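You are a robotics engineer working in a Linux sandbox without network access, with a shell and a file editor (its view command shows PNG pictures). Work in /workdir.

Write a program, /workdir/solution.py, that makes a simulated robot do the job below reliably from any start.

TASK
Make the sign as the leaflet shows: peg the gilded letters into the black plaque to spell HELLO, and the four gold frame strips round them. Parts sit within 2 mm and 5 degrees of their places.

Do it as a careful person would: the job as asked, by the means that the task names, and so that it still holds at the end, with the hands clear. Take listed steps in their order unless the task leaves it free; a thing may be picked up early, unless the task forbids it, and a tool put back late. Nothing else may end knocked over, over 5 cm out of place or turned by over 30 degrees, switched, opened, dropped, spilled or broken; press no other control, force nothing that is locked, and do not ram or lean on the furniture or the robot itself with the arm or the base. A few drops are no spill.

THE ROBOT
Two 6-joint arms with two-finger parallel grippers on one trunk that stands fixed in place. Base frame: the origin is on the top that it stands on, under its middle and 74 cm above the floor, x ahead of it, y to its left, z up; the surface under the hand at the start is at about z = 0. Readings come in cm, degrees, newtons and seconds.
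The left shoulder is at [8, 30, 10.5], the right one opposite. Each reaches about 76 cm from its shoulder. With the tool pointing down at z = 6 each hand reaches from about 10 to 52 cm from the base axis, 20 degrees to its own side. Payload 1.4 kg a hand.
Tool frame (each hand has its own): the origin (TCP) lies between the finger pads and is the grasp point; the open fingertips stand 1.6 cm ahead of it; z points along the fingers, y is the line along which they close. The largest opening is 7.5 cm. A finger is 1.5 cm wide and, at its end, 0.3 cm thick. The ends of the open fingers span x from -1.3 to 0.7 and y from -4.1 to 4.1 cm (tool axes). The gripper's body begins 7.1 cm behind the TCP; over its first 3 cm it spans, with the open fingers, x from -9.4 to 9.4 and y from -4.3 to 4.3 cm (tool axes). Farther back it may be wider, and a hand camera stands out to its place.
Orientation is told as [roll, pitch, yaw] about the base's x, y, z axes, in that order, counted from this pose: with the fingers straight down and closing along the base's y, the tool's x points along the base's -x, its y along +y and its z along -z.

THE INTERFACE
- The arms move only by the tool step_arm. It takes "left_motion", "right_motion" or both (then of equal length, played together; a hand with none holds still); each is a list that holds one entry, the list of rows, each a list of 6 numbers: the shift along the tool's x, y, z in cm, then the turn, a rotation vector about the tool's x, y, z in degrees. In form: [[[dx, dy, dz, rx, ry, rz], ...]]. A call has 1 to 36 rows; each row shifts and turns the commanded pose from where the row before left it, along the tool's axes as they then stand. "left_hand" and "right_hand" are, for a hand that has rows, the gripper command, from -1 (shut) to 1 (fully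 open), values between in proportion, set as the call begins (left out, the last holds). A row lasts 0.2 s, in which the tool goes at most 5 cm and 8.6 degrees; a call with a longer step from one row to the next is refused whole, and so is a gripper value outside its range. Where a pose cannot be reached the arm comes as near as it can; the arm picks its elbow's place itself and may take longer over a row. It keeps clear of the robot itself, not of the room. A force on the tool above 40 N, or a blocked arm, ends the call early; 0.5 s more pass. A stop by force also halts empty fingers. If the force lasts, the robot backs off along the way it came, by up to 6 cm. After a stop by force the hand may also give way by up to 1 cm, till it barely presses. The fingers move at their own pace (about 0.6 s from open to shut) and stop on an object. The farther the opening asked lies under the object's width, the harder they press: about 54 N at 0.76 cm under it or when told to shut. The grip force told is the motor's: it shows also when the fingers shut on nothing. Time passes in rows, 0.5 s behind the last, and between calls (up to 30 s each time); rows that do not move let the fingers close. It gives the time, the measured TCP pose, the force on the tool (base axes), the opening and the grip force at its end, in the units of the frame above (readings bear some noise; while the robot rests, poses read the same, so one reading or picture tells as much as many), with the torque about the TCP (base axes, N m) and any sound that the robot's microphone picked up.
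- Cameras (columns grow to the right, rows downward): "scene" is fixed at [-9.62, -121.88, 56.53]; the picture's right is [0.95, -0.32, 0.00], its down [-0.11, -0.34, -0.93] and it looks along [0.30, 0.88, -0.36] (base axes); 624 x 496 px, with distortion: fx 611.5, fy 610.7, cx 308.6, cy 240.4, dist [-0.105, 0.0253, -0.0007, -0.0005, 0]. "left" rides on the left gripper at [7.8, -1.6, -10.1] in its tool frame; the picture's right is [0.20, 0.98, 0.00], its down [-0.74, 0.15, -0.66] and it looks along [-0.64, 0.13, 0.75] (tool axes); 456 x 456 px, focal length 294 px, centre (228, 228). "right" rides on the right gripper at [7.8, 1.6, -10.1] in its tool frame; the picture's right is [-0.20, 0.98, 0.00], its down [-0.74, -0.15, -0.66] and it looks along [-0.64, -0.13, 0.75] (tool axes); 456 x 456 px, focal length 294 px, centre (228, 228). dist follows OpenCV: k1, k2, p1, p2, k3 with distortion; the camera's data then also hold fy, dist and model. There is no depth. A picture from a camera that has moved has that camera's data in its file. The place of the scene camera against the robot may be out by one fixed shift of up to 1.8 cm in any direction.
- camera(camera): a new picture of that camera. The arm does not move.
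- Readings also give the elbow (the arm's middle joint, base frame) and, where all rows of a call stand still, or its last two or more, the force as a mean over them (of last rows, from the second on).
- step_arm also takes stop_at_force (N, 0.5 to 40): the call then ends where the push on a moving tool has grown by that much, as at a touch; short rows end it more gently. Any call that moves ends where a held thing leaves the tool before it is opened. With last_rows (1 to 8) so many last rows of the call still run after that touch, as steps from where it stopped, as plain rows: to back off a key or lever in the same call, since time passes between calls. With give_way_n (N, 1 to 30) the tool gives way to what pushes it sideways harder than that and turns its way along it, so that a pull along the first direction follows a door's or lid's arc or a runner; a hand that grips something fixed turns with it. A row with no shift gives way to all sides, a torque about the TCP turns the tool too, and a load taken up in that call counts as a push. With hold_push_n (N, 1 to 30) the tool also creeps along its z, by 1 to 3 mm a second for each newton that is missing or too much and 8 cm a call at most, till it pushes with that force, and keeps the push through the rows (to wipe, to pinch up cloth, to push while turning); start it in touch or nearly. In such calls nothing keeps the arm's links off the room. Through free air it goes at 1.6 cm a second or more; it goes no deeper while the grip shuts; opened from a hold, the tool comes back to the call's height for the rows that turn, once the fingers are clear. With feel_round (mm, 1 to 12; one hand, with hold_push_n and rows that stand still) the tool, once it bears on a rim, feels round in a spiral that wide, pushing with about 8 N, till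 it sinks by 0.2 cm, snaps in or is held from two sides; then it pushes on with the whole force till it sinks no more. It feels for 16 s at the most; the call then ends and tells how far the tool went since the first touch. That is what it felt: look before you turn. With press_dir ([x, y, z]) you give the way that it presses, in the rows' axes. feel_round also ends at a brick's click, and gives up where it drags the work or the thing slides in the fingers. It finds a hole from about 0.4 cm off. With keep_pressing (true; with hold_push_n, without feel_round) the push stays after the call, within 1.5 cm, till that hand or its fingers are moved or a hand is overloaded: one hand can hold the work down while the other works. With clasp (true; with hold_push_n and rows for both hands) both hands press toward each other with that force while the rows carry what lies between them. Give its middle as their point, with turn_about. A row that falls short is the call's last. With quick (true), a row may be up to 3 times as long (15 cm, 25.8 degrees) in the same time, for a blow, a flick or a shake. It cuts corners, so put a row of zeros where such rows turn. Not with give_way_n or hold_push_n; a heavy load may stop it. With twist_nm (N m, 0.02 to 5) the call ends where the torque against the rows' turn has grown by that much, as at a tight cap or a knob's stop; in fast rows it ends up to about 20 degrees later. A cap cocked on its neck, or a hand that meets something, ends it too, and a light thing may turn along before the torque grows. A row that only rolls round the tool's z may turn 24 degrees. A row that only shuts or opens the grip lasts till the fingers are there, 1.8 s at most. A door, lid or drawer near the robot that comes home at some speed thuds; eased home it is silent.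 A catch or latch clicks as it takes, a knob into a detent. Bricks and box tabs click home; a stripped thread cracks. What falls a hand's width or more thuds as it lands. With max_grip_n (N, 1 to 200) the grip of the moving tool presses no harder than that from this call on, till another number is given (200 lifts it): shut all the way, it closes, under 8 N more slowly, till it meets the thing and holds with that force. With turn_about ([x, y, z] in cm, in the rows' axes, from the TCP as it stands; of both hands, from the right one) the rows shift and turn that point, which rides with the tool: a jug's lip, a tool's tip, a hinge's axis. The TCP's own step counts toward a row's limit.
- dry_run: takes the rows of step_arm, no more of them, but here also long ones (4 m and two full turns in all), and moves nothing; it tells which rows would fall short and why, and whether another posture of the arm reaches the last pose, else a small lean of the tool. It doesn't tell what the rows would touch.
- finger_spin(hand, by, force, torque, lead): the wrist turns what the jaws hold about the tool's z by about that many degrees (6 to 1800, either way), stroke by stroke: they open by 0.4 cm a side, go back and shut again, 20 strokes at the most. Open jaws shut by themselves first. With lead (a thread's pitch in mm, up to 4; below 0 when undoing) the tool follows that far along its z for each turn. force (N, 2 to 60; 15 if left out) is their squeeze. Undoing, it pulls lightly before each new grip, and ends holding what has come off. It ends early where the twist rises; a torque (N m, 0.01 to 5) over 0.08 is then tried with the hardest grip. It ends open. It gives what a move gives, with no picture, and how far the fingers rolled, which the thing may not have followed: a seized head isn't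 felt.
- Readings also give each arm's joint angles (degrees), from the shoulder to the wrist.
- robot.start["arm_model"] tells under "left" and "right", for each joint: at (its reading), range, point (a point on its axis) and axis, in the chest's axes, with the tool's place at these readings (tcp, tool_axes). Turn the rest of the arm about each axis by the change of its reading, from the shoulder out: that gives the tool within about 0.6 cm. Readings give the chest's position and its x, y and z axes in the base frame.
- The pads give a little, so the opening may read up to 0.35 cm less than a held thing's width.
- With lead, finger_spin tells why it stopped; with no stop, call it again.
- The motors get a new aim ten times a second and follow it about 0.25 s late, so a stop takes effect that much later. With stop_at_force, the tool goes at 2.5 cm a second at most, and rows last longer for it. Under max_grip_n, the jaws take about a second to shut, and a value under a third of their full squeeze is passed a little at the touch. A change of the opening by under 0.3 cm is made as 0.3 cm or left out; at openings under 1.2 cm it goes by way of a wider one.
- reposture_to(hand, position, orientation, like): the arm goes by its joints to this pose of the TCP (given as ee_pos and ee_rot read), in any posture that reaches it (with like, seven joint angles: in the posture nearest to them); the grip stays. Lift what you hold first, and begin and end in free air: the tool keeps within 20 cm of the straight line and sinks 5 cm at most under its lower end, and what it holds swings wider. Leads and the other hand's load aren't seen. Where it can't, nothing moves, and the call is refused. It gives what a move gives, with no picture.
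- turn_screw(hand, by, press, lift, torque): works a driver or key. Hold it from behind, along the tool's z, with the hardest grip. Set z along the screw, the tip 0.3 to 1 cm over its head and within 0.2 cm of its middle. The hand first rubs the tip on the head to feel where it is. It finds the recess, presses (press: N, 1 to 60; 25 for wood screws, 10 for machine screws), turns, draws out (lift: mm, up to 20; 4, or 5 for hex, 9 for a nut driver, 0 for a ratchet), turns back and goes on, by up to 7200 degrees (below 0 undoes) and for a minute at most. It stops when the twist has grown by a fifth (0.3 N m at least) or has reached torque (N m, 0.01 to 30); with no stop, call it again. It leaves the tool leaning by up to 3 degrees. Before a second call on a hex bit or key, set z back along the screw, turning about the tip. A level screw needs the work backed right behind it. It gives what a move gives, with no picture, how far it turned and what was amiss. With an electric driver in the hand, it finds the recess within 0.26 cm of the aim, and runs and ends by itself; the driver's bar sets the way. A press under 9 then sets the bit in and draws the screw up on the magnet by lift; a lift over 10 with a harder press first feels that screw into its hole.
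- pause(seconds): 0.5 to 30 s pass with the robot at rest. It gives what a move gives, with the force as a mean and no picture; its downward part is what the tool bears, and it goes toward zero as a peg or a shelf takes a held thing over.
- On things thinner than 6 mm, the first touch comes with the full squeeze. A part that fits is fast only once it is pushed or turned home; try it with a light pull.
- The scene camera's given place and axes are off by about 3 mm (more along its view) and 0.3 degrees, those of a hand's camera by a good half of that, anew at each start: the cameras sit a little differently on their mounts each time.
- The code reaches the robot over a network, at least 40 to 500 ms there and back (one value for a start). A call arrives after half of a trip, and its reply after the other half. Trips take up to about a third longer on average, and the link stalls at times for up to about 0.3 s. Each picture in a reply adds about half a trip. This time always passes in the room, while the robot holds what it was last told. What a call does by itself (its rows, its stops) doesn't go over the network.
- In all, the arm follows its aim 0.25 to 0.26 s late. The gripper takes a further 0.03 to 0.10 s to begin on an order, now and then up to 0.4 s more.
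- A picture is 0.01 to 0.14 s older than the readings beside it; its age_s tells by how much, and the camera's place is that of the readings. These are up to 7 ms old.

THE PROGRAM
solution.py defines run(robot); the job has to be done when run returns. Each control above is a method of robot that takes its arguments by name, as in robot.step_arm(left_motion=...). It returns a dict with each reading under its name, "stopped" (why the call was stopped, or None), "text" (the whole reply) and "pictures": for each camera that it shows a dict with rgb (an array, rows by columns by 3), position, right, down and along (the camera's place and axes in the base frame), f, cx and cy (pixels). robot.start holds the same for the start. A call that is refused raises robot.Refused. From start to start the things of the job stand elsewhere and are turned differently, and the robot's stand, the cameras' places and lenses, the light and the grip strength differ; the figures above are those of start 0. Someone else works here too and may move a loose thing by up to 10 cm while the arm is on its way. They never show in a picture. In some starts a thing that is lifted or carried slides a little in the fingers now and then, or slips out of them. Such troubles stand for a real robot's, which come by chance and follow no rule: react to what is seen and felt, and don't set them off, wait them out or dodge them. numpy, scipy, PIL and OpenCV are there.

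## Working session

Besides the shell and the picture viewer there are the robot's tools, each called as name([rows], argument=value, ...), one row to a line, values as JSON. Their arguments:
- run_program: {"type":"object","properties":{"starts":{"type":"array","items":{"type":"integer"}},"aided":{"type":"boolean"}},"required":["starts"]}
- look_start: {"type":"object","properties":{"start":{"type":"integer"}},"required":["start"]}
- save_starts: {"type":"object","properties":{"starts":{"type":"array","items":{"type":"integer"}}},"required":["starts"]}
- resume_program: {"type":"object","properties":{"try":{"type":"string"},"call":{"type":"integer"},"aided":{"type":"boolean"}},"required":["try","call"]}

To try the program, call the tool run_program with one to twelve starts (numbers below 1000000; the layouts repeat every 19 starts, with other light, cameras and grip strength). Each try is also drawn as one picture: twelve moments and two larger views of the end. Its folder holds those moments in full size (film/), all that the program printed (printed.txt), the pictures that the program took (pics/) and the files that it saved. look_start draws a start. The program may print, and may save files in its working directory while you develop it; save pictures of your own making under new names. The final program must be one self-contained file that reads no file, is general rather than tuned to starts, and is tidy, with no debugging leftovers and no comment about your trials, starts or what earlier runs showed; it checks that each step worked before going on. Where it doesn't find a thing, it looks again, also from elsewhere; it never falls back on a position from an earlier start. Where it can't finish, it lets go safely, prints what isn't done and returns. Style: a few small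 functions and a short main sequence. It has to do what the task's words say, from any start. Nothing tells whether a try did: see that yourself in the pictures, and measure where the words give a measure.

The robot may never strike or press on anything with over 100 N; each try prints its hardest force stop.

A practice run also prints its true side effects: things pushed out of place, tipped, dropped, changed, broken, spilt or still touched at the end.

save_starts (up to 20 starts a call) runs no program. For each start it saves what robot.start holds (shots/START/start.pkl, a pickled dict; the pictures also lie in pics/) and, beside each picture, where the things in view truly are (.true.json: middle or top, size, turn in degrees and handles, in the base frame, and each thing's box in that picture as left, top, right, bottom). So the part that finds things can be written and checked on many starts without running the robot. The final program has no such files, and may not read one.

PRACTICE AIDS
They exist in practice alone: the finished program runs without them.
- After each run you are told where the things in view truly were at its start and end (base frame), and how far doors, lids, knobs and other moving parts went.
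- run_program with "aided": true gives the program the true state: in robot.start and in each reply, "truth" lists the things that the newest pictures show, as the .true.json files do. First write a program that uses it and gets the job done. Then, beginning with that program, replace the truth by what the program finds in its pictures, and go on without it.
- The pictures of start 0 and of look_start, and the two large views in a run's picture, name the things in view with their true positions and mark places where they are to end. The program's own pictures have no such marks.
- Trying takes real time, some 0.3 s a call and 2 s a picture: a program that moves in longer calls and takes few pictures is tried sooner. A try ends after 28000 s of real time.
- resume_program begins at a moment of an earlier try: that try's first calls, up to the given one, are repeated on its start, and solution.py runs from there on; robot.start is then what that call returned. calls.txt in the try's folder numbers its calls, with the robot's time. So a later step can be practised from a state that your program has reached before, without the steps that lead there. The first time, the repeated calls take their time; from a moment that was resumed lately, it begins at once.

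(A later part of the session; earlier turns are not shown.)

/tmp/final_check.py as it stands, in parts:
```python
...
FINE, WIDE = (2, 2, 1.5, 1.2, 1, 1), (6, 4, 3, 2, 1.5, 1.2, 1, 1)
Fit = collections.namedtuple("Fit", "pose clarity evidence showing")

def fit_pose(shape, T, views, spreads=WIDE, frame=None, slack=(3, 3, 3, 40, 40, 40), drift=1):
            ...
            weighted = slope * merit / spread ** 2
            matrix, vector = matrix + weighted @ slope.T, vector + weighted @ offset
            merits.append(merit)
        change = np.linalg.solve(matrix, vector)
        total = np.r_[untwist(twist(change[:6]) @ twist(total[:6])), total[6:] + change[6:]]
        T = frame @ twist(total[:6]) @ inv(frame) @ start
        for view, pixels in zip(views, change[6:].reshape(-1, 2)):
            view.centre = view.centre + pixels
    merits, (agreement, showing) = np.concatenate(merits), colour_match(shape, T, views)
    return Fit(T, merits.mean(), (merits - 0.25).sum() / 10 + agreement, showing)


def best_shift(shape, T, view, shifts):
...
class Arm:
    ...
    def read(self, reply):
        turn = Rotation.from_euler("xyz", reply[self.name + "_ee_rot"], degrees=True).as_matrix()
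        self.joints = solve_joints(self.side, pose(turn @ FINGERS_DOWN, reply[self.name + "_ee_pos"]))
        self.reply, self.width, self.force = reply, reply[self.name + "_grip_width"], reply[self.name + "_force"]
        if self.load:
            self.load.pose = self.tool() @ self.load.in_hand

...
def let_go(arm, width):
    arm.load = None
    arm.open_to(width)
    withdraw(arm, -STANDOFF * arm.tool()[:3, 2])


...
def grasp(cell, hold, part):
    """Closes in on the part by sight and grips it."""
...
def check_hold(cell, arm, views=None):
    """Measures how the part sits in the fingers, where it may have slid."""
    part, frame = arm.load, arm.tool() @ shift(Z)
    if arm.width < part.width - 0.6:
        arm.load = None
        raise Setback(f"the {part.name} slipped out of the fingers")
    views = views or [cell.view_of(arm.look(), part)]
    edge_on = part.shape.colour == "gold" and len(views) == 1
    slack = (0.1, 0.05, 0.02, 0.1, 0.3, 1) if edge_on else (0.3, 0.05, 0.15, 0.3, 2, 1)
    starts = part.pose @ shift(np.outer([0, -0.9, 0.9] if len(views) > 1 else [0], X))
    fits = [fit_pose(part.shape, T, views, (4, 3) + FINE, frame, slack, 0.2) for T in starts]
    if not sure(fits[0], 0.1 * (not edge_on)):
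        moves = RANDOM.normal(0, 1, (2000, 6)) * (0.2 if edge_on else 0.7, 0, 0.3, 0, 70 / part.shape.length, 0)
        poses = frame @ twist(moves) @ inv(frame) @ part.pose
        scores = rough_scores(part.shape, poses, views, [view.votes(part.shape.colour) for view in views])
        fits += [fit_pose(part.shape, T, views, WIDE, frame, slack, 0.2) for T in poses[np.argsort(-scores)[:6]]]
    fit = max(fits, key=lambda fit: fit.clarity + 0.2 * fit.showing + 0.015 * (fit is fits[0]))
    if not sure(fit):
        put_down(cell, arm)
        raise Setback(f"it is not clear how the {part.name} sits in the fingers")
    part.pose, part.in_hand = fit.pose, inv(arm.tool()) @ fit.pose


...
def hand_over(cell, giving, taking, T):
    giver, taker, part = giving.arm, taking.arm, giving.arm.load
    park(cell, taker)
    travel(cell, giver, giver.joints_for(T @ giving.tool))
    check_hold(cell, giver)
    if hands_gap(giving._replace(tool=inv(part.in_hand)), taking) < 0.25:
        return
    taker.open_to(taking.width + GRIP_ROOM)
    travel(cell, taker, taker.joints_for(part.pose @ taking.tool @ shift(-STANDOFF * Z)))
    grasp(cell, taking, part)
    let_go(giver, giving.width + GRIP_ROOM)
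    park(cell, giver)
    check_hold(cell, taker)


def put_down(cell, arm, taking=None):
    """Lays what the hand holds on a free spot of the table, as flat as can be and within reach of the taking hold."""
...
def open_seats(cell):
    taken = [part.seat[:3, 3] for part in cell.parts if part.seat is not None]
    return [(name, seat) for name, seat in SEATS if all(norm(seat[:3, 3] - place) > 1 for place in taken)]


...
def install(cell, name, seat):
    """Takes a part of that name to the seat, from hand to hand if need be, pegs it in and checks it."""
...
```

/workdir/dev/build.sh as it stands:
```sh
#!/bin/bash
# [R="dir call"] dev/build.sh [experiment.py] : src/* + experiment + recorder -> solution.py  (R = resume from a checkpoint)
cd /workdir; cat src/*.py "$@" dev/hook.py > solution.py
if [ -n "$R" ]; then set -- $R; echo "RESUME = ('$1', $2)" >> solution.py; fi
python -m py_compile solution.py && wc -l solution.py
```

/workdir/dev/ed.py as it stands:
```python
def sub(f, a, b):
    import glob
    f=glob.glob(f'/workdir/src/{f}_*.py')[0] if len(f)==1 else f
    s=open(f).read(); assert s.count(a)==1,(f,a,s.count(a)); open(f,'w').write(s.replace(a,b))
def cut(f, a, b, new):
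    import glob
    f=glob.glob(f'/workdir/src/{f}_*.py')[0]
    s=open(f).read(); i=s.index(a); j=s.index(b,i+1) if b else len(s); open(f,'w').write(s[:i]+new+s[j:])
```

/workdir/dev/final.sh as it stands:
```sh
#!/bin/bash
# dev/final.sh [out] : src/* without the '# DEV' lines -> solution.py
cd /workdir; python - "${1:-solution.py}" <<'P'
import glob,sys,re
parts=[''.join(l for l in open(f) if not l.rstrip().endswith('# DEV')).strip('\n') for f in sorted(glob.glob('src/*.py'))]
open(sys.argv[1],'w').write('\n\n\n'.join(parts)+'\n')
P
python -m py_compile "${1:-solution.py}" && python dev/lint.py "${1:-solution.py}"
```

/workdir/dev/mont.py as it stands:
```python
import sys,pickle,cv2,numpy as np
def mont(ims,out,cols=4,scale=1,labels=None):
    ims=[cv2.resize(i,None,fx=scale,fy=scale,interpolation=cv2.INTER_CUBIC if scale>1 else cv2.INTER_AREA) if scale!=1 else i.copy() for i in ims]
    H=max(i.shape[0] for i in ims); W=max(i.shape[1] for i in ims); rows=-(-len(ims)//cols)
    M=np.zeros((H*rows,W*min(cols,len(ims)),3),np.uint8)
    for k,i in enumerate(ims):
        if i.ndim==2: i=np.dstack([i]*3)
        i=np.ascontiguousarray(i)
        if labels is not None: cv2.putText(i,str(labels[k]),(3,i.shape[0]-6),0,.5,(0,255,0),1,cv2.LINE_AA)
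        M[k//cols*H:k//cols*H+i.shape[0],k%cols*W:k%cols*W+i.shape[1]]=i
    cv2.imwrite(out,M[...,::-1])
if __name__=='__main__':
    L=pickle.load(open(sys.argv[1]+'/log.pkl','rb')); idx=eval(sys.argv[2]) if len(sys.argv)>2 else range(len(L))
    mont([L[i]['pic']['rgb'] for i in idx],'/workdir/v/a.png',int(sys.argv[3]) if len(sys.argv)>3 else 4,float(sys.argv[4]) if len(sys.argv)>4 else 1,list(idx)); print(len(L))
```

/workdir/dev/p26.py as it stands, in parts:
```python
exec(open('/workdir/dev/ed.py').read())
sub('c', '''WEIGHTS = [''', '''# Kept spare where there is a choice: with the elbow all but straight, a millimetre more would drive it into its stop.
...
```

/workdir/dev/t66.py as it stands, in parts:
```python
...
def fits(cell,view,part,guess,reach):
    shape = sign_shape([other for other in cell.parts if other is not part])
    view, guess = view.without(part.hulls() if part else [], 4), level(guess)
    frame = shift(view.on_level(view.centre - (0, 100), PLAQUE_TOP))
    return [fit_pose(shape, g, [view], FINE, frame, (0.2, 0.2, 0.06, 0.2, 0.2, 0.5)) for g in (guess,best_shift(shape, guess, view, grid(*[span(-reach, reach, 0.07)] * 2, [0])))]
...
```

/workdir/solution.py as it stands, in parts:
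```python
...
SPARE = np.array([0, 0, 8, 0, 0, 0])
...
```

```bash
cat /tmp/bash_jobs.1000/c31878f97794/stdout | cut -c1-260
```

```text
2
100 537 {'sight': [(104, 218), (104, 245), (104, 247), (104, 408)], 'hand0': [(41, 400), (42, 402), (48, 437), (52, 367)], 'sign': [(93, 334), (93, 334), (95, 328), (95, 328)]}
101 652 {'sight': [(76, 308), (77, 310), (83, 357), (85, 359)], 'hand0': [(28, 636), (39, 629), (41, 626), (42, 623)], 'sign': [(145, 190), (160, 472), (160, 472), (160, 475)]}
102 550 {'sight': [(13, 483), (13, 485), (100, 498), (100, 500)], 'hand0': [(12, 492), (12, 494), (54, 456), (56, 365)], 'sign': [(53, 456), (56, 456), (78, 440), (78, 443)]}
103 506 {'sight': [(81, 449), (87, 466), (88, 464), (94, 451)], 'hand0': [(50, 488), (54, 369), (55, 366), (56, 337)], 'sign': [(67, 414), (67, 414), (68, 421), (69, 421)]}
104 568 {'sight': [(43, 341), (46, 343), (54, 294), (55, 296)], 'hand0': [(54, 463), (54, 466), (55, 413), (55, 419)], 'sign': [(110, 508), (110, 508), (133, 494), (133, 496)]}
105 526 {'sight': [(100, 429), (101, 431), (104, 229), (104, 231)], 'hand0': [(48, 456), (49, 500), (54, 376), (54, 379)], 'sign': [(141, 347), (141, 347), (143, 338), (143, 338)]}
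107 608 {'sight': [(51, 320), (51, 322), (82, 274), (83, 276)], 'hand0': [(43, 590), (49, 524), (51, 577), (54, 408)], 'sign': [(103, 414), (103, 414), (107, 411), (107, 411)]}
106 664 {'sight': [(77, 332), (77, 334), (92, 519), (102, 521)], 'hand0': [(33, 611), (34, 609), (35, 577), (50, 553)], 'sign': [(144, 234), (171, 387), (171, 445), (175, 393)]}
108 608 {'sight': [(35, 285), (44, 283), (104, 244), (104, 246)], 'hand0': [(46, 589), (52, 372), (52, 423), (52, 426)], 'sign': [(108, 196), (109, 198), (111, 194), (116, 185)]}
109 553 {'sight': [(102, 249), (104, 219), (104, 221), (104, 251)], 'hand0': [(53, 494), (54, 384), (54, 390), (54, 396)], 'sign': [(102, 348), (102, 348), (104, 355), (104, 355)]}
110 597 {'sight': [(43, 287), (43, 289), (79, 247), (88, 249)], 'hand0': [(7, 457), (16, 478), (23, 461), (46, 541)], 'sign': [(109, 377), (109, 377), (110, 384), (110, 384)]}
111 585 {'sight': [(73, 187), (96, 203), (113, 275), (114, 273)], 'hand0': [(50, 518), (52, 406), (52, 511), (54, 437)], 'sign': [(124, 215), (127, 213), (132, 217), (137, 374)]}
```

```bash
cd /workdir && grep -n "Fit(" src/*.py | cut -c1-150 && cat > dev/p27.py <<'E'
exec(open('/workdir/dev/ed.py').read())
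sub('d', '"pose clarity evidence showing")', '"pose clarity evidence showing samples")')
sub('d', 'agreement, showing)\n\n\ndef best_shift', 'agreement, showing, len(merits))\n\n\ndef best_shift')
sub('j', 'key=lambda fit: fit.clarity + 0.2 * fit.showing + 0.015 * (fit is fits[0]))',
         'key=lambda fit: fit.clarity * min(fit.samples / 25, 1) + fit.showing / 5 + 0.015 * (fit is fits[0]))')
sub('j', '''    grasp(cell, taking, part)
    let_go(giver''', '''    try:
        grasp(cell, taking, part)
    except Setback:
        put_down(cell, giver)
        raise
    let_go(giver''')
E
python dev/p27.py && dev/final.sh /tmp/final_check.py && cat > dev/x_stretch.py <<'E'

def make_sign(cell):
    install(cell, *open_seats(cell)[0])
    raise RuntimeError('enough')
E
R="036_start110 457" dev/build.sh dev/x_stretch.py
```

```text
src/d_vision.py:162:    return Fit(T, merits.mean(), (merits - 0.25).sum() / 10 + agreement, showing)
1929 lines
unused globals ['run']
unused attrs set()
2021 solution.py
```

resume_program(try="036_start110", call=457)

```text
start 110: the program ran to its end; ended at 1165 s after 127 calls; force stops 0; side effects: none; picture: runs/039_start110/film.png
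truly, at the start (base frame, cm): gilded letter middle [22.0, -17.1, 1.6], turned 85.0 degrees; gilded letter middle [22.3, 34.4, 1.5], turned 175.0 degrees; gilded letter middle [36.9, 44.0, 1.7], turned 9.0 degrees; gilded letter middle [30.6, 43.8, 1.8], turned 90.0 degrees; gilded letter middle [20.3, 12.0, 1.1], turned -10.0 degrees; long frame strip middle [40.7, 5.0, 2.4], turned -90.0 degrees; long frame strip middle [45.5, 5.0, 2.4], turned 90.0 degrees; short frame strip middle [29.3, -26.0, 2.2], turned -21.0 degrees; short frame strip middle [48.9, -25.8, 1.7], turned -152.0 degrees; sign project board middle [35.7, 5.0, 1.1], turned -90.0 degrees; black sign plaque middle [30.1, 5.0, 1.8], turned -90.0 degrees; sign leaflet middle [60.8, 9.4, 13.3], turned -89.0 degrees; masking tape middle [64.7, -62.0, 1.3], turned 110.0 degrees
truly, at the end (base frame, cm): gilded letter middle [30.2, 14.6, 2.7], turned 90.0 degrees; gilded letter middle [30.2, 9.8, 2.7], turned -90.0 degrees; gilded letter middle [30.2, 4.9, 2.7], turned -90.0 degrees; gilded letter middle [30.2, 0.1, 2.7], turned -90.0 degrees; gilded letter middle [30.2, -4.7, 2.7], turned -90.0 degrees; long frame strip middle [25.2, 4.9, 2.7], turned -90.0 degrees; long frame strip middle [35.2, 4.9, 2.7], turned 90.0 degrees; short frame strip middle [29.4, -26.0, 2.2], turned -21.0 degrees; short frame strip middle [30.2, 19.4, 2.7], turned -179.0 degrees; sign project board middle [35.8, 5.0, 1.1], turned -90.0 degrees; black sign plaque middle [30.2, 5.0, 1.8], turned -90.0 degrees; sign leaflet middle [60.8, 9.4, 13.3], turned -89.0 degrees
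481 Setback: the fingers missed the short strip
Traceback (most recent call last):
  File "solution.py", line 2017, in run
    try: _run(robot)
         ~~~~^^^^^^^
  File "solution.py", line 1943, in run
    make_sign(cell)
    ~~~~~~~~~^^^^^^
  File "solution.py", line 1955, in make_sign
    raise RuntimeError('enough')
RuntimeError: enough
```

```bash
cd /workdir && D=$(ls -d runs/*_start110 | tail -1); cut -c1-200 $D/log.txt | grep -v "  sign" | head -24
```

```text
[457 0] handover left [   0.35    0.      2.     -0.   -165.     -0.  ] 1.2 [ 31.51  12.44  12.08 -17.91  32.38  95.61] 1.7458108015019547
[457 0] == checkpoint hand
[461 935]   in hand [-0.41  0.15  0.68  0.09  8.81 -1.24] 0.69 0.39
[465 942] sight [-0.18 -0.05  0.02 -0.   -0.03 -0.01] 0.09 0.04
[467 944] sight [-0.18 -0.02 -0.   -0.02 -0.02 -0.08] 0.1 0.11
[471 950] gripped 1.2 0.0 42.2 [ 0.04  0.24  0.03 -0.51  0.32 -0.22] [2.4, 1.5, 1.9]
[478 967]   laid [15.16  1.41  0.97 71.57 75.95 55.72] [1.3, 0.2, 2.6]
[481 972] SETBACK the fingers missed the short strip 
[495 1003] inspect short strip [15.88  0.67  0.46 71.09 62.38 65.05] 32 [('sh', 26)] 0.43 0.7
[495 1003] chosen short strip right 30.8 [  -3.7     1.35    0.7    -0.   -127.28  127.28] 1.4 part [15.88  0.67  0.46 71.09 62.38 65.05]
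[501 1022] sight [-0.05 -0.12 -0.   -0.02  0.06 -0.38] 0.65 0.81
[503 1024] sight [ 0.03 -0.07 -0.   -0.01  0.09  0.01] 0.67 0.81
[505 1028] gripped 1.4 1.31 55.0 [ 0.01 -0.06  0.12 -0.34 -0.26  0.08] [0.4, 2.0, 5.0]
[508 1031]   in hand [-0.09 -0.07 -0.   -0.    0.01  0.03] 0.66 0.89
[508 1031] handover left [   0.35    0.      2.     -0.   -165.     -0.  ] 1.2 [  18.08    1.08   14.96  -21.88  -27.21 -174.18] 0.8502798084169579
[508 1031] == checkpoint hand
[510 1037]   in hand [ 0.    0.01  0.    0.   -0.01  0.08] 0.73 0.83
[514 1047] sight [ 0.11 -0.23 -0.08 -0.22 -0.11 -0.25] 0.44 0.65
[516 1049] sight [ 0.03 -0.03 -0.18 -0.25 -0.06 -0.29] 0.46 0.69
[518 1053] gripped 1.2 1.1 54.8 [-0.03 -0.01  0.16  0.21 -0.11  0.32] [1.9, -3.8, 2.7]
[523 1065]   in hand [-0.05  0.06 -0.   -0.01 -0.02 -0.22] 0.46 0.78
[523 1065] == checkpoint peg
[529 1080]   in hand [ 0.04  0.04 -0.23 -0.37 -0.85  0.7 ] 0.62 0.8
[532 1085]   in hand [ 0.04 -0.01 -0.1  -0.32 -0.43  0.14] 0.61 0.83
```

```bash
cd /workdir
rm -rf src_ctx10 && cp -r src src_ctx10 && dev/final.sh && grep -n -i -E "log\(|snap\(|checkpoint|DEV|open\(|pickle|truth|trial|start [0-9]|earlier run|debug|todo" solution.py; awk 'length>120' solution.py | wc -l; sed -n 1,32p solution.py
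```

```text
1929 lines
unused globals ['run']
unused attrs set()
421:    """log(red / green) and log(green / blue) of each pixel."""
422:    return -np.diff(np.log(cv2.GaussianBlur(rgb.astype(np.float32), (0, 0), 0.8) + 8), axis=2)
623:    """The best few unlike poses that trial and error makes of these, turning them about the given axes."""
1007:        trials = shifts[:, 2:8].reshape(-1, 3)
1008:        votes = np.maximum(1 - norm(trials[:, None, None] - shifts, axis=3).min(1) / 1.2, 0).sum(1)
1010:            best = votes.max(), pose(turn, trials[votes.argmax()])
1143:        trials = best + grid(*[np.arange(-k, k + 1) for k in reach]) * step * (1, 1, 2.5)
1144:        stands = pose(rot((90 + trials[:, 2:]) * Z), trials[:, [1, 0, 2]] * (1, 1, 0) - PLAQUE_TOP * Z)
1148:        best = trials[scores.argmax()]
1211:    votes = sum(np.log(lookup(image, view.project(places))) for view, image in zip(views, maps))
1222:def trial(cell, name, T, views):
1236:    found = [trial(cell, name, start, views) for name in names for start in guesses(SHAPES[name], T, views)]
1240:        found += [trial(cell, name, start, views) for name in names for start in flips(SHAPES[name], box)]
0
"""Peg the letters of HELLO and the four frame strips into the black plaque.

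Both arms are first calibrated on the plaque's holes. Each loose part is then measured by fitting its
model to hand-camera pictures, picked up, passed from hand to hand where it lies the wrong way up or
out of reach of its place, pegged in and checked. Lengths are in cm and angles in degrees.
"""
import collections
import contextlib
import copy
import functools
import itertools

import cv2
import numpy as np
from scipy.optimize import least_squares
from scipy.spatial.transform import Rotation

# ---------------------------------------------------------------------------------------- geometry

X, Y, Z = np.eye(3)
norm = np.linalg.norm
RANDOM = np.random.default_rng(0)


class Setback(Exception):
    """A step did not work, so the part has to be looked at afresh."""


def rot(vector):
    vector = np.array(vector, float)
    return Rotation.from_rotvec(vector.reshape(-1, 3), degrees=True).as_matrix().reshape(vector.shape + (3,))
```

run_program(starts=[112,113,114,115,116,117,118,119,120,121,122,123])

```text
start 112: the program ran to its end; ended at 1050 s after 538 calls; force stops 0; side effects: none; picture: runs/040_start112/film.png
truly, at the start (base frame, cm): gilded letter middle [40.6, -33.1, 1.1], turned -132.0 degrees; gilded letter middle [46.3, 31.7, 2.3], turned 73.0 degrees; gilded letter middle [32.6, 24.5, 2.2], turned -118.0 degrees; gilded letter middle [19.5, 16.4, 1.1], turned 50.0 degrees; gilded letter middle [25.3, 43.4, 1.1], turned -103.0 degrees; long frame strip middle [40.7, 5.0, 2.4], turned -90.0 degrees; long frame strip middle [45.5, 5.0, 2.4], turned 90.0 degrees; short frame strip middle [30.7, -26.0, 2.2], turned -76.0 degrees; short frame strip middle [39.5, -19.2, 2.4], turned 19.0 degrees; sign project board middle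 [35.7, 5.0, 1.1], turned -90.0 degrees; black sign plaque middle [30.1, 5.0, 1.8], turned -90.0 degrees; sign leaflet middle [62.7, 3.1, 13.3], turned -91.0 degrees; masking tape middle [64.7, -62.0, 1.3], turned 110.0 degrees
truly, at the end (base frame, cm): gilded letter middle [30.1, 14.6, 2.7], turned -90.0 degrees; gilded letter middle [30.1, 9.8, 2.7], turned -90.0 degrees; gilded letter middle [30.1, 5.0, 2.7], turned -90.0 degrees; gilded letter middle [30.1, 0.2, 2.7], turned -90.0 degrees; gilded letter middle [30.1, -4.6, 2.7], turned 90.0 degrees; long frame strip middle [25.1, 5.0, 2.7], turned -90.0 degrees; long frame strip middle [35.1, 5.0, 2.7], turned 90.0 degrees; short frame strip middle [30.1, 19.4, 2.7], turned -180.0 degrees; short frame strip middle [30.1, -9.4, 2.7], turned 0.0 degrees
The sign is made.

start 113: the program ran to its end; ended at 1009 s after 530 calls; force stops 0; side effects: none; picture: runs/040_start113/film.png
truly, at the start (base frame, cm): gilded letter middle [37.7, -46.3, 1.7], turned 154.0 degrees; gilded letter middle [45.5, 15.7, 1.6], turned 33.0 degrees; gilded letter middle [13.0, 25.5, 1.1], turned -178.0 degrees; gilded letter middle [13.6, 14.8, 1.1], turned 110.0 degrees; gilded letter middle [39.6, 25.3, 1.9], turned -24.0 degrees; long frame strip middle [36.9, -10.0, 2.4], turned -94.0 degrees; long frame strip middle [40.5, -10.0, 2.4], turned 90.0 degrees; short frame strip middle [43.6, -34.3, 1.7], turned 9.0 degrees; short frame strip middle [27.5, -44.5, 2.2], turned 169.0 degrees; sign leaflet middle [57.1, -9.7, 13.3], turned -89.0 degrees; sign project board middle [30.7, -10.0, 1.1], turned -90.0 degrees; black sign plaque middle [25.1, -10.0, 1.8], turned -90.0 degrees; thread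 spool middle [60.7, 57.0, 2.2], turned 90.0 degrees
truly, at the end (base frame, cm): gilded letter middle [25.2, -0.4, 2.7], turned -89.0 degrees; gilded letter middle [25.2, -5.2, 2.7], turned -90.0 degrees; gilded letter middle [25.1, -14.8, 2.7], turned -90.0 degrees; gilded letter middle [25.1, -10.0, 2.7], turned -90.0 degrees; gilded letter middle [25.2, -19.7, 2.7], turned -90.0 degrees; long frame strip middle [20.1, -10.1, 2.7], turned -90.0 degrees; long frame strip middle [30.2, -10.0, 2.7], turned 90.0 degrees; short frame strip middle [25.1, -24.4, 2.7], turned 1.0 degrees; short frame strip middle [25.1, 4.4, 2.7], turned 180.0 degrees; black sign plaque middle [25.1, -10.0, 1.8], turned -90.0 degrees
The sign is made.

start 114: the program ran to its end; ended at 1305 s after 599 calls; force stops 0; side effects: none; picture: runs/040_start114/film.png
truly, at the start (base frame, cm): gilded letter middle [26.0, -36.7, 2.2], turned 0.0 degrees; gilded letter middle [19.7, 13.6, 1.2], turned 35.0 degrees; gilded letter middle [17.7, 28.0, 1.1], turned -165.0 degrees; gilded letter middle [47.0, 34.0, 0.8], turned 21.0 degrees; gilded letter middle [38.5, 15.5, 2.4], turned -23.0 degrees; long frame strip middle [40.7, -5.0, 2.4], turned -90.0 degrees; long frame strip middle [45.3, -7.5, 2.4], turned -83.0 degrees; short frame strip middle [40.6, -44.7, 1.1], turned 166.0 degrees; short frame strip middle [37.0, -29.4, 2.3], turned -147.0 degrees; black sign plaque middle [30.1, -5.0, 1.8], turned -90.0 degrees; sign leaflet middle [62.3, -9.8, 13.3], turned -87.0 degrees; sign project board middle [35.7, -5.0, 1.1], turned -90.0 degrees; thread spool middle [65.7, 62.0, 2.2], turned 90.0 degrees
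truly, at the end (base frame, cm): gilded letter middle [30.1, 4.5, 2.7], turned 90.0 degrees; gilded letter middle [30.1, -0.2, 2.7], turned -90.0 degrees; gilded letter middle [30.1, -5.0, 2.7], turned -90.0 degrees; gilded letter middle [30.1, -9.8, 2.7], turned -90.0 degrees; gilded letter middle [30.1, -14.6, 2.7], turned -90.0 degrees; long frame strip middle [25.1, -5.0, 2.7], turned -90.0 degrees; long frame strip middle [35.1, -5.1, 2.7], turned 90.0 degrees; short frame strip middle [30.1, -19.4, 2.7], turned 0.0 degrees; short frame strip middle [30.1, 9.3, 2.7], turned 180.0 degrees
Setback: it is not clear how the short strip sits in the fingers
The sign is made.

start 115: the program ran to its end; ended at 1087 s after 510 calls; force stops 0; side effects: none; picture: runs/040_start115/film.png
truly, at the start (base frame, cm): gilded letter middle [42.2, -31.3, 1.6], turned 20.0 degrees; gilded letter middle [45.2, 43.7, 1.1], turned -1.0 degrees; gilded letter middle [24.8, 40.4, 1.7], turned 169.0 degrees; gilded letter middle [35.4, 43.6, 1.8], turned 68.0 degrees; gilded letter middle [25.1, 28.0, 2.2], turned -175.0 degrees; long frame strip middle [40.7, 5.0, 2.4], turned -90.0 degrees; long frame strip middle [45.5, 5.0, 2.4], turned 90.0 degrees; short frame strip middle [34.8, -21.1, 2.3], turned 4.0 degrees; short frame strip middle [36.3, -14.2, 2.3], turned -174.0 degrees; sign project board middle [35.7, 5.0, 1.1], turned -90.0 degrees; black sign plaque middle [30.1, 5.0, 1.8], turned -90.0 degrees; sign leaflet middle [61.3, 1.4, 13.3], turned -87.0 degrees; masking tape middle [64.7, -62.0, 1.3], turned 110.0 degrees
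truly, at the end (base frame, cm): gilded letter middle [30.1, 14.7, 2.7], turned 90.0 degrees; gilded letter middle [30.1, 9.9, 2.7], turned -90.0 degrees; gilded letter middle [30.1, 5.1, 2.7], turned -90.0 degrees; gilded letter middle [30.1, 0.2, 2.7], turned -90.0 degrees; gilded letter middle [30.1, -4.5, 2.7], turned 90.0 degrees; long frame strip middle [25.1, 5.1, 2.7], turned -90.0 degrees; long frame strip middle [35.1, 5.0, 2.7], turned 90.0 degrees; short frame strip middle [30.1, -9.4, 2.7], turned 0.0 degrees; short frame strip middle [30.1, 19.4, 2.7], turned 179.0 degrees
The sign is made.

start 116: the program ran to its end; ended at 1082 s after 604 calls; force stops 0; side effects: none; picture: runs/040_start116/film.png
truly, at the start (base frame, cm): gilded letter middle [24.7, -35.7, 2.2], turned -160.0 degrees; gilded letter middle [46.7, 33.0, 1.1], turned -89.0 degrees; gilded letter middle [19.4, 19.1, 1.1], turned -177.0 degrees; gilded letter middle [53.8, 24.4, 1.1], turned 11.0 degrees; gilded letter middle [20.4, 3.6, 1.1], turned 171.0 degrees; long frame strip middle [40.7, -5.0, 2.4], turned -90.0 degrees; long frame strip middle [45.5, -5.0, 2.4], turned 90.0 degrees; short frame strip middle [40.1, -29.1, 1.7], turned -92.0 degrees; short frame strip middle [39.3, -39.0, 2.2], turned 155.0 degrees; black sign plaque middle [30.1, -5.0, 1.8], turned -90.0 degrees; sign leaflet middle [62.6, -9.8, 13.3], turned -91.0 degrees; sign project board middle [35.7, -5.0, 1.1], turned -90.0 degrees; thread spool middle [65.7, 62.0, 2.2], turned 90.0 degrees
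truly, at the end (base frame, cm): gilded letter middle [30.1, 4.5, 2.7], turned -90.0 degrees; gilded letter middle [30.1, -0.3, 2.7], turned -91.0 degrees; gilded letter middle [30.1, -5.1, 2.7], turned -90.0 degrees; gilded letter middle [30.0, -9.9, 2.7], turned -90.0 degrees; gilded letter middle [30.1, -14.7, 2.7], turned -90.0 degrees; long frame strip middle [25.1, -5.1, 2.7], turned -90.0 degrees; long frame strip middle [35.1, -5.1, 2.7], turned 90.0 degrees; short frame strip middle [30.0, -19.5, 2.7], turned 0.0 degrees; short frame strip middle [30.1, 9.3, 2.7], turned -180.0 degrees
Setback: it is not clear how the O sits in the fingers
The sign is made.

start 117: the program ran to its end; ended at 1031 s after 517 calls; force stops 0; side effects: none; picture: runs/040_start117/film.png
truly, at the start (base frame, cm): gilded letter middle [29.4, -38.3, 2.2], turned 124.0 degrees; gilded letter middle [20.3, 24.5, 1.1], turned 165.0 degrees; gilded letter middle [51.7, 20.5, 1.1], turned -80.0 degrees; gilded letter middle [27.8, 34.6, 1.1], turned 101.0 degrees; gilded letter middle [36.3, 35.6, 1.1], turned -151.0 degrees; long frame strip middle [40.7, -5.0, 2.4], turned -90.0 degrees; long frame strip middle [45.5, -5.0, 2.4], turned 90.0 degrees; short frame strip middle [37.2, -43.5, 1.3], turned 136.0 degrees; short frame strip middle [37.6, -23.9, 1.7], turned 161.0 degrees; black sign plaque middle [30.1, -5.0, 1.8], turned -90.0 degrees; sign project board middle [35.7, -5.0, 1.1], turned -90.0 degrees; sign leaflet middle [61.5, -7.7, 13.3], turned -93.0 degrees
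truly, at the end (base frame, cm): gilded letter middle [30.0, 4.5, 2.7], turned 90.0 degrees; gilded letter middle [30.0, -0.3, 2.7], turned -90.0 degrees; gilded letter middle [30.1, -9.8, 2.7], turned -91.0 degrees; gilded letter middle [30.0, -5.0, 2.7], turned -90.0 degrees; gilded letter middle [30.1, -14.6, 2.7], turned 90.0 degrees; long frame strip middle [25.0, -5.1, 2.7], turned -90.0 degrees; long frame strip middle [35.0, -5.1, 2.7], turned 90.0 degrees; short frame strip middle [30.0, -19.4, 2.7], turned 0.0 degrees; short frame strip middle [30.0, 9.3, 2.7], turned -179.0 degrees
The sign is made.

start 118: the program ran to its end; ended at 1159 s after 559 calls; force stops 0; side effects: none; picture: runs/040_start118/film.png
truly, at the start (base frame, cm): gilded letter middle [27.9, -27.9, 2.2], turned 122.0 degrees; gilded letter middle [48.0, 38.3, 1.7], turned -128.0 degrees; gilded letter middle [23.4, 40.3, 1.7], turned 38.0 degrees; gilded letter middle [38.4, 45.6, 1.8], turned -67.0 degrees; gilded letter middle [24.7, 28.7, 2.3], turned 79.0 degrees; long frame strip middle [40.7, 5.0, 2.4], turned -90.0 degrees; long frame strip middle [45.5, 5.0, 2.4], turned 90.0 degrees; short frame strip middle [33.2, -19.5, 2.4], turned 37.0 degrees; short frame strip middle [38.1, -27.3, 2.2], turned -160.0 degrees; black sign plaque middle [30.1, 5.0, 1.8], turned -90.0 degrees; sign leaflet middle [62.0, 1.4, 13.3], turned -89.0 degrees; sign project board middle [35.7, 5.0, 1.1], turned -90.0 degrees; masking tape middle [64.7, -62.0, 1.3], turned 110.0 degrees
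truly, at the end (base frame, cm): gilded letter middle [30.1, 14.6, 2.7], turned -90.0 degrees; gilded letter middle [30.1, 9.8, 2.7], turned -90.0 degrees; gilded letter middle [30.1, 5.0, 2.7], turned -90.0 degrees; gilded letter middle [30.1, 0.1, 2.7], turned -90.0 degrees; gilded letter middle [30.1, -4.6, 2.7], turned -90.0 degrees; long frame strip middle [25.1, 5.0, 2.7], turned -90.0 degrees; long frame strip middle [35.1, 5.0, 2.7], turned 90.0 degrees; short frame strip middle [30.0, -9.4, 2.7], turned 0.0 degrees; short frame strip middle [30.1, 19.3, 2.7], turned -180.0 degrees
The sign is made.

start 119: the program ran to its end; ended at 977 s after 544 calls; force stops 0; side effects: none; picture: runs/040_start119/film.png
truly, at the start (base frame, cm): gilded letter middle [20.0, -16.4, 1.1], turned -158.0 degrees; gilded letter middle [46.7, 34.6, 2.2], turned -156.0 degrees; gilded letter middle [45.4, 44.2, 1.1], turned 116.0 degrees; gilded letter middle [28.3, 43.2, 1.6], turned 141.0 degrees; gilded letter middle [24.7, 26.0, 2.2], turned -174.0 degrees; long frame strip middle [40.7, 5.0, 2.4], turned -90.0 degrees; long frame strip middle [45.5, 5.0, 2.4], turned 90.0 degrees; short frame strip middle [46.0, -27.3, 2.2], turned -155.0 degrees; short frame strip middle [36.5, -27.9, 1.7], turned -88.0 degrees; sign project board middle [35.7, 5.0, 1.1], turned -90.0 degrees; black sign plaque middle [30.1, 5.0, 1.8], turned -90.0 degrees; sign leaflet middle [62.5, 5.2, 13.3], turned -91.0 degrees; masking tape middle [64.7, -62.0, 1.3], turned 110.0 degrees
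truly, at the end (base frame, cm): gilded letter middle [30.0, 14.6, 2.7], turned -90.0 degrees; gilded letter middle [30.0, 9.8, 2.7], turned -90.0 degrees; gilded letter middle [30.0, 0.2, 2.7], turned -90.0 degrees; gilded letter middle [30.0, 5.0, 2.7], turned -90.0 degrees; gilded letter middle [30.1, -4.6, 2.7], turned 90.0 degrees; long frame strip middle [25.1, 5.0, 2.7], turned -90.0 degrees; long frame strip middle [35.1, 5.0, 2.7], turned 90.0 degrees; short frame strip middle [30.0, -9.4, 2.7], turned -1.0 degrees; short frame strip middle [30.0, 19.4, 2.7], turned -180.0 degrees
The sign is made.

start 120: the program ran to its end; ended at 1040 s after 564 calls; force stops 0; side effects: none; picture: runs/040_start120/film.png
truly, at the start (base frame, cm): gilded letter middle [35.4, -43.8, 2.2], turned 17.0 degrees; gilded letter middle [48.4, 10.4, 1.7], turned 49.0 degrees; gilded letter middle [28.1, 24.1, 1.8], turned 17.0 degrees; gilded letter middle [43.8, 23.2, 1.8], turned 85.0 degrees; gilded letter middle [19.4, 8.7, 1.1], turned -55.0 degrees; long frame strip middle [39.8, -16.6, 2.4], turned 95.0 degrees; long frame strip middle [45.5, -15.0, 2.4], turned 90.0 degrees; short frame strip middle [48.6, -39.7, 1.7], turned 11.0 degrees; short frame strip middle [17.5, -38.1, 1.1], turned -130.0 degrees; thread spool middle [65.7, 52.0, 2.2], turned 90.0 degrees; black sign plaque middle [30.1, -15.0, 1.8], turned -90.0 degrees; sign project board middle [35.7, -15.0, 1.1], turned -90.0 degrees
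truly, at the end (base frame, cm): gilded letter middle [30.2, -10.2, 2.7], turned -90.0 degrees; gilded letter middle [30.2, -19.8, 2.7], turned -90.0 degrees; gilded letter middle [30.1, -15.0, 2.7], turned -90.0 degrees; gilded letter middle [30.2, -24.7, 2.7], turned -90.0 degrees; long frame strip middle [25.2, -15.1, 2.7], turned -90.0 degrees; long frame strip middle [35.2, -15.0, 2.7], turned 90.0 degrees; short frame strip middle [30.1, -29.4, 2.7], turned 0.0 degrees; short frame strip middle [30.2, -0.6, 2.7], turned 180.0 degrees; black sign plaque middle [30.2, -15.0, 1.8], turned -90.0 degrees
The sign is made.

start 121: the program ran to its end; ended at 1078 s after 582 calls; force stops 0; side effects: none; picture: runs/040_start121/film.png
truly, at the start (base frame, cm): gilded letter middle [41.8, -38.3, 2.2], turned 94.0 degrees; gilded letter middle [51.3, 30.3, 1.8], turned 16.0 degrees; gilded letter middle [19.1, 9.3, 1.1], turned -156.0 degrees; gilded letter middle [36.8, 33.9, 1.1], turned 72.0 degrees; gilded letter middle [26.2, 35.4, 1.1], turned 19.0 degrees; long frame strip middle [40.7, -5.0, 2.4], turned -90.0 degrees; long frame strip middle [45.5, -5.0, 2.4], turned 90.0 degrees; short frame strip middle [46.5, -28.3, 2.3], turned -177.0 degrees; short frame strip middle [24.0, -36.0, 1.7], turned 156.0 degrees; black sign plaque middle [30.1, -5.0, 1.8], turned -90.0 degrees; sign project board middle [35.7, -5.0, 1.1], turned -90.0 degrees; sign leaflet middle [62.4, -4.6, 13.3], turned -89.0 degrees; thread spool middle [65.7, 62.0, 2.2], turned 90.0 degrees
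truly, at the end (base frame, cm): gilded letter middle [30.2, 4.6, 2.7], turned 91.0 degrees; gilded letter middle [30.2, -0.2, 2.7], turned -90.0 degrees; gilded letter middle [30.2, -9.8, 2.7], turned -90.0 degrees; gilded letter middle [30.1, -5.0, 2.7], turned -91.0 degrees; gilded letter middle [30.1, -14.6, 2.7], turned 90.0 degrees; long frame strip middle [25.1, -5.0, 2.7], turned -90.0 degrees; long frame strip middle [35.2, -5.0, 2.7], turned 90.0 degrees; short frame strip middle [30.2, 9.4, 2.7], turned -180.0 degrees; short frame strip middle [30.2, -19.4, 2.7], turned 0.0 degrees
Setback: the E is not where it was
The sign is made.

start 122: the program ran to its end; ended at 1106 s after 505 calls; force stops 0; side effects: none; picture: runs/040_start122/film.png
truly, at the start (base frame, cm): gilded letter middle [25.9, -33.7, 2.2], turned -165.0 degrees; gilded letter middle [38.1, 33.5, 1.1], turned -74.0 degrees; gilded letter middle [29.6, 34.9, 1.1], turned 94.0 degrees; gilded letter middle [46.8, 21.5, 2.2], turned -34.0 degrees; gilded letter middle [22.7, 17.5, 1.7], turned -108.0 degrees; long frame strip middle [40.7, -5.0, 2.4], turned -90.0 degrees; long frame strip middle [45.5, -5.0, 2.4], turned 90.0 degrees; short frame strip middle [36.8, -48.0, 0.6], turned 165.0 degrees; short frame strip middle [43.3, -23.4, 2.2], turned 178.0 degrees; black sign plaque middle [30.1, -5.0, 1.8], turned -90.0 degrees; sign project board middle [35.7, -5.0, 1.1], turned -90.0 degrees; sign leaflet middle [62.0, -3.0, 13.3], turned -92.0 degrees; thread spool middle [65.7, 62.0, 2.2], turned 90.0 degrees
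truly, at the end (base frame, cm): gilded letter middle [30.2, 4.7, 2.7], turned -90.0 degrees; gilded letter middle [30.2, -0.1, 2.7], turned -90.0 degrees; gilded letter middle [30.2, -9.7, 2.7], turned -90.0 degrees; gilded letter middle [30.2, -4.9, 2.7], turned -90.0 degrees; gilded letter middle [30.2, -14.5, 2.7], turned -90.0 degrees; long frame strip middle [25.1, -4.9, 2.7], turned -90.0 degrees; long frame strip middle [35.2, -4.9, 2.7], turned 90.0 degrees; short frame strip middle [30.2, -19.3, 2.7], turned 0.0 degrees; short frame strip middle [30.2, 9.5, 2.7], turned -179.0 degrees
The sign is made.

start 123: the program ran to its end; ended at 1064 s after 536 calls; force stops 0; side effects: none; picture: runs/040_start123/film.png
truly, at the start (base frame, cm): gilded letter middle [26.5, -30.8, 2.2], turned 41.0 degrees; gilded letter middle [47.1, 32.6, 1.7], turned -126.0 degrees; gilded letter middle [29.1, 43.5, 1.8], turned -61.0 degrees; gilded letter middle [19.6, 23.7, 1.8], turned -78.0 degrees; gilded letter middle [41.6, 39.9, 1.1], turned -171.0 degrees; long frame strip middle [40.7, 0.0, 2.4], turned -90.0 degrees; long frame strip middle [45.5, 0.0, 2.4], turned 90.0 degrees; short frame strip middle [35.5, -32.8, 2.2], turned -63.0 degrees; sign project board middle [35.7, 0.0, 1.1], turned -90.0 degrees; black sign plaque middle [30.1, 0.0, 1.8], turned -90.0 degrees; sign leaflet middle [62.8, 2.3, 13.3], turned -91.0 degrees
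truly, at the end (base frame, cm): gilded letter middle [30.2, 9.6, 2.7], turned 90.0 degrees; gilded letter middle [30.1, 4.8, 2.7], turned -90.0 degrees; gilded letter middle [30.2, 0.0, 2.7], turned -90.0 degrees; gilded letter middle [30.1, -4.9, 2.7], turned -90.0 degrees; gilded letter middle [30.1, -9.7, 2.7], turned 90.0 degrees; long frame strip middle [25.1, -0.1, 2.7], turned -90.0 degrees; long frame strip middle [35.1, 0.0, 2.7], turned 90.0 degrees; short frame strip middle [30.1, 14.4, 2.7], turned -180.0 degrees
The sign is made.
```

```bash
cd /workdir && cp solution.py /workdir/dev/final_040.py && cat > dev/ends.py <<'E'
import sys,glob,cv2,numpy as np
sys.path.insert(0,'/workdir/dev')
from mont import mont
import json
ims=[]
for d in sorted(glob.glob(f'/workdir/runs/{sys.argv[1]}_start*')):
    fs=sorted(glob.glob(d+'/pics/*.png'))
    row=[]
    for f in fs[-3:-1]:
        im=cv2.imread(f)[...,::-1]
        m=(im[...,0].astype(int)-im[...,1]>60)&(im[...,2].astype(int)-im[...,1]>40)
        ys,xs=np.nonzero(m); cy=int(np.clip(np.median(ys),120,336)); cx=int(np.clip(np.median(xs),160,296))
        row.append(cv2.resize(im[cy-120:cy+120,cx-160:cx+160],(240,180),interpolation=cv2.INTER_AREA))
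    im=np.ascontiguousarray(np.hstack(row)); cv2.putText(im,d.split('start')[1],(4,16),0,.6,(0,255,0),2); ims.append(im)
mont(ims,'/workdir/v/a.png',3)
E
python dev/ends.py 040
```

```text
(no output)
```

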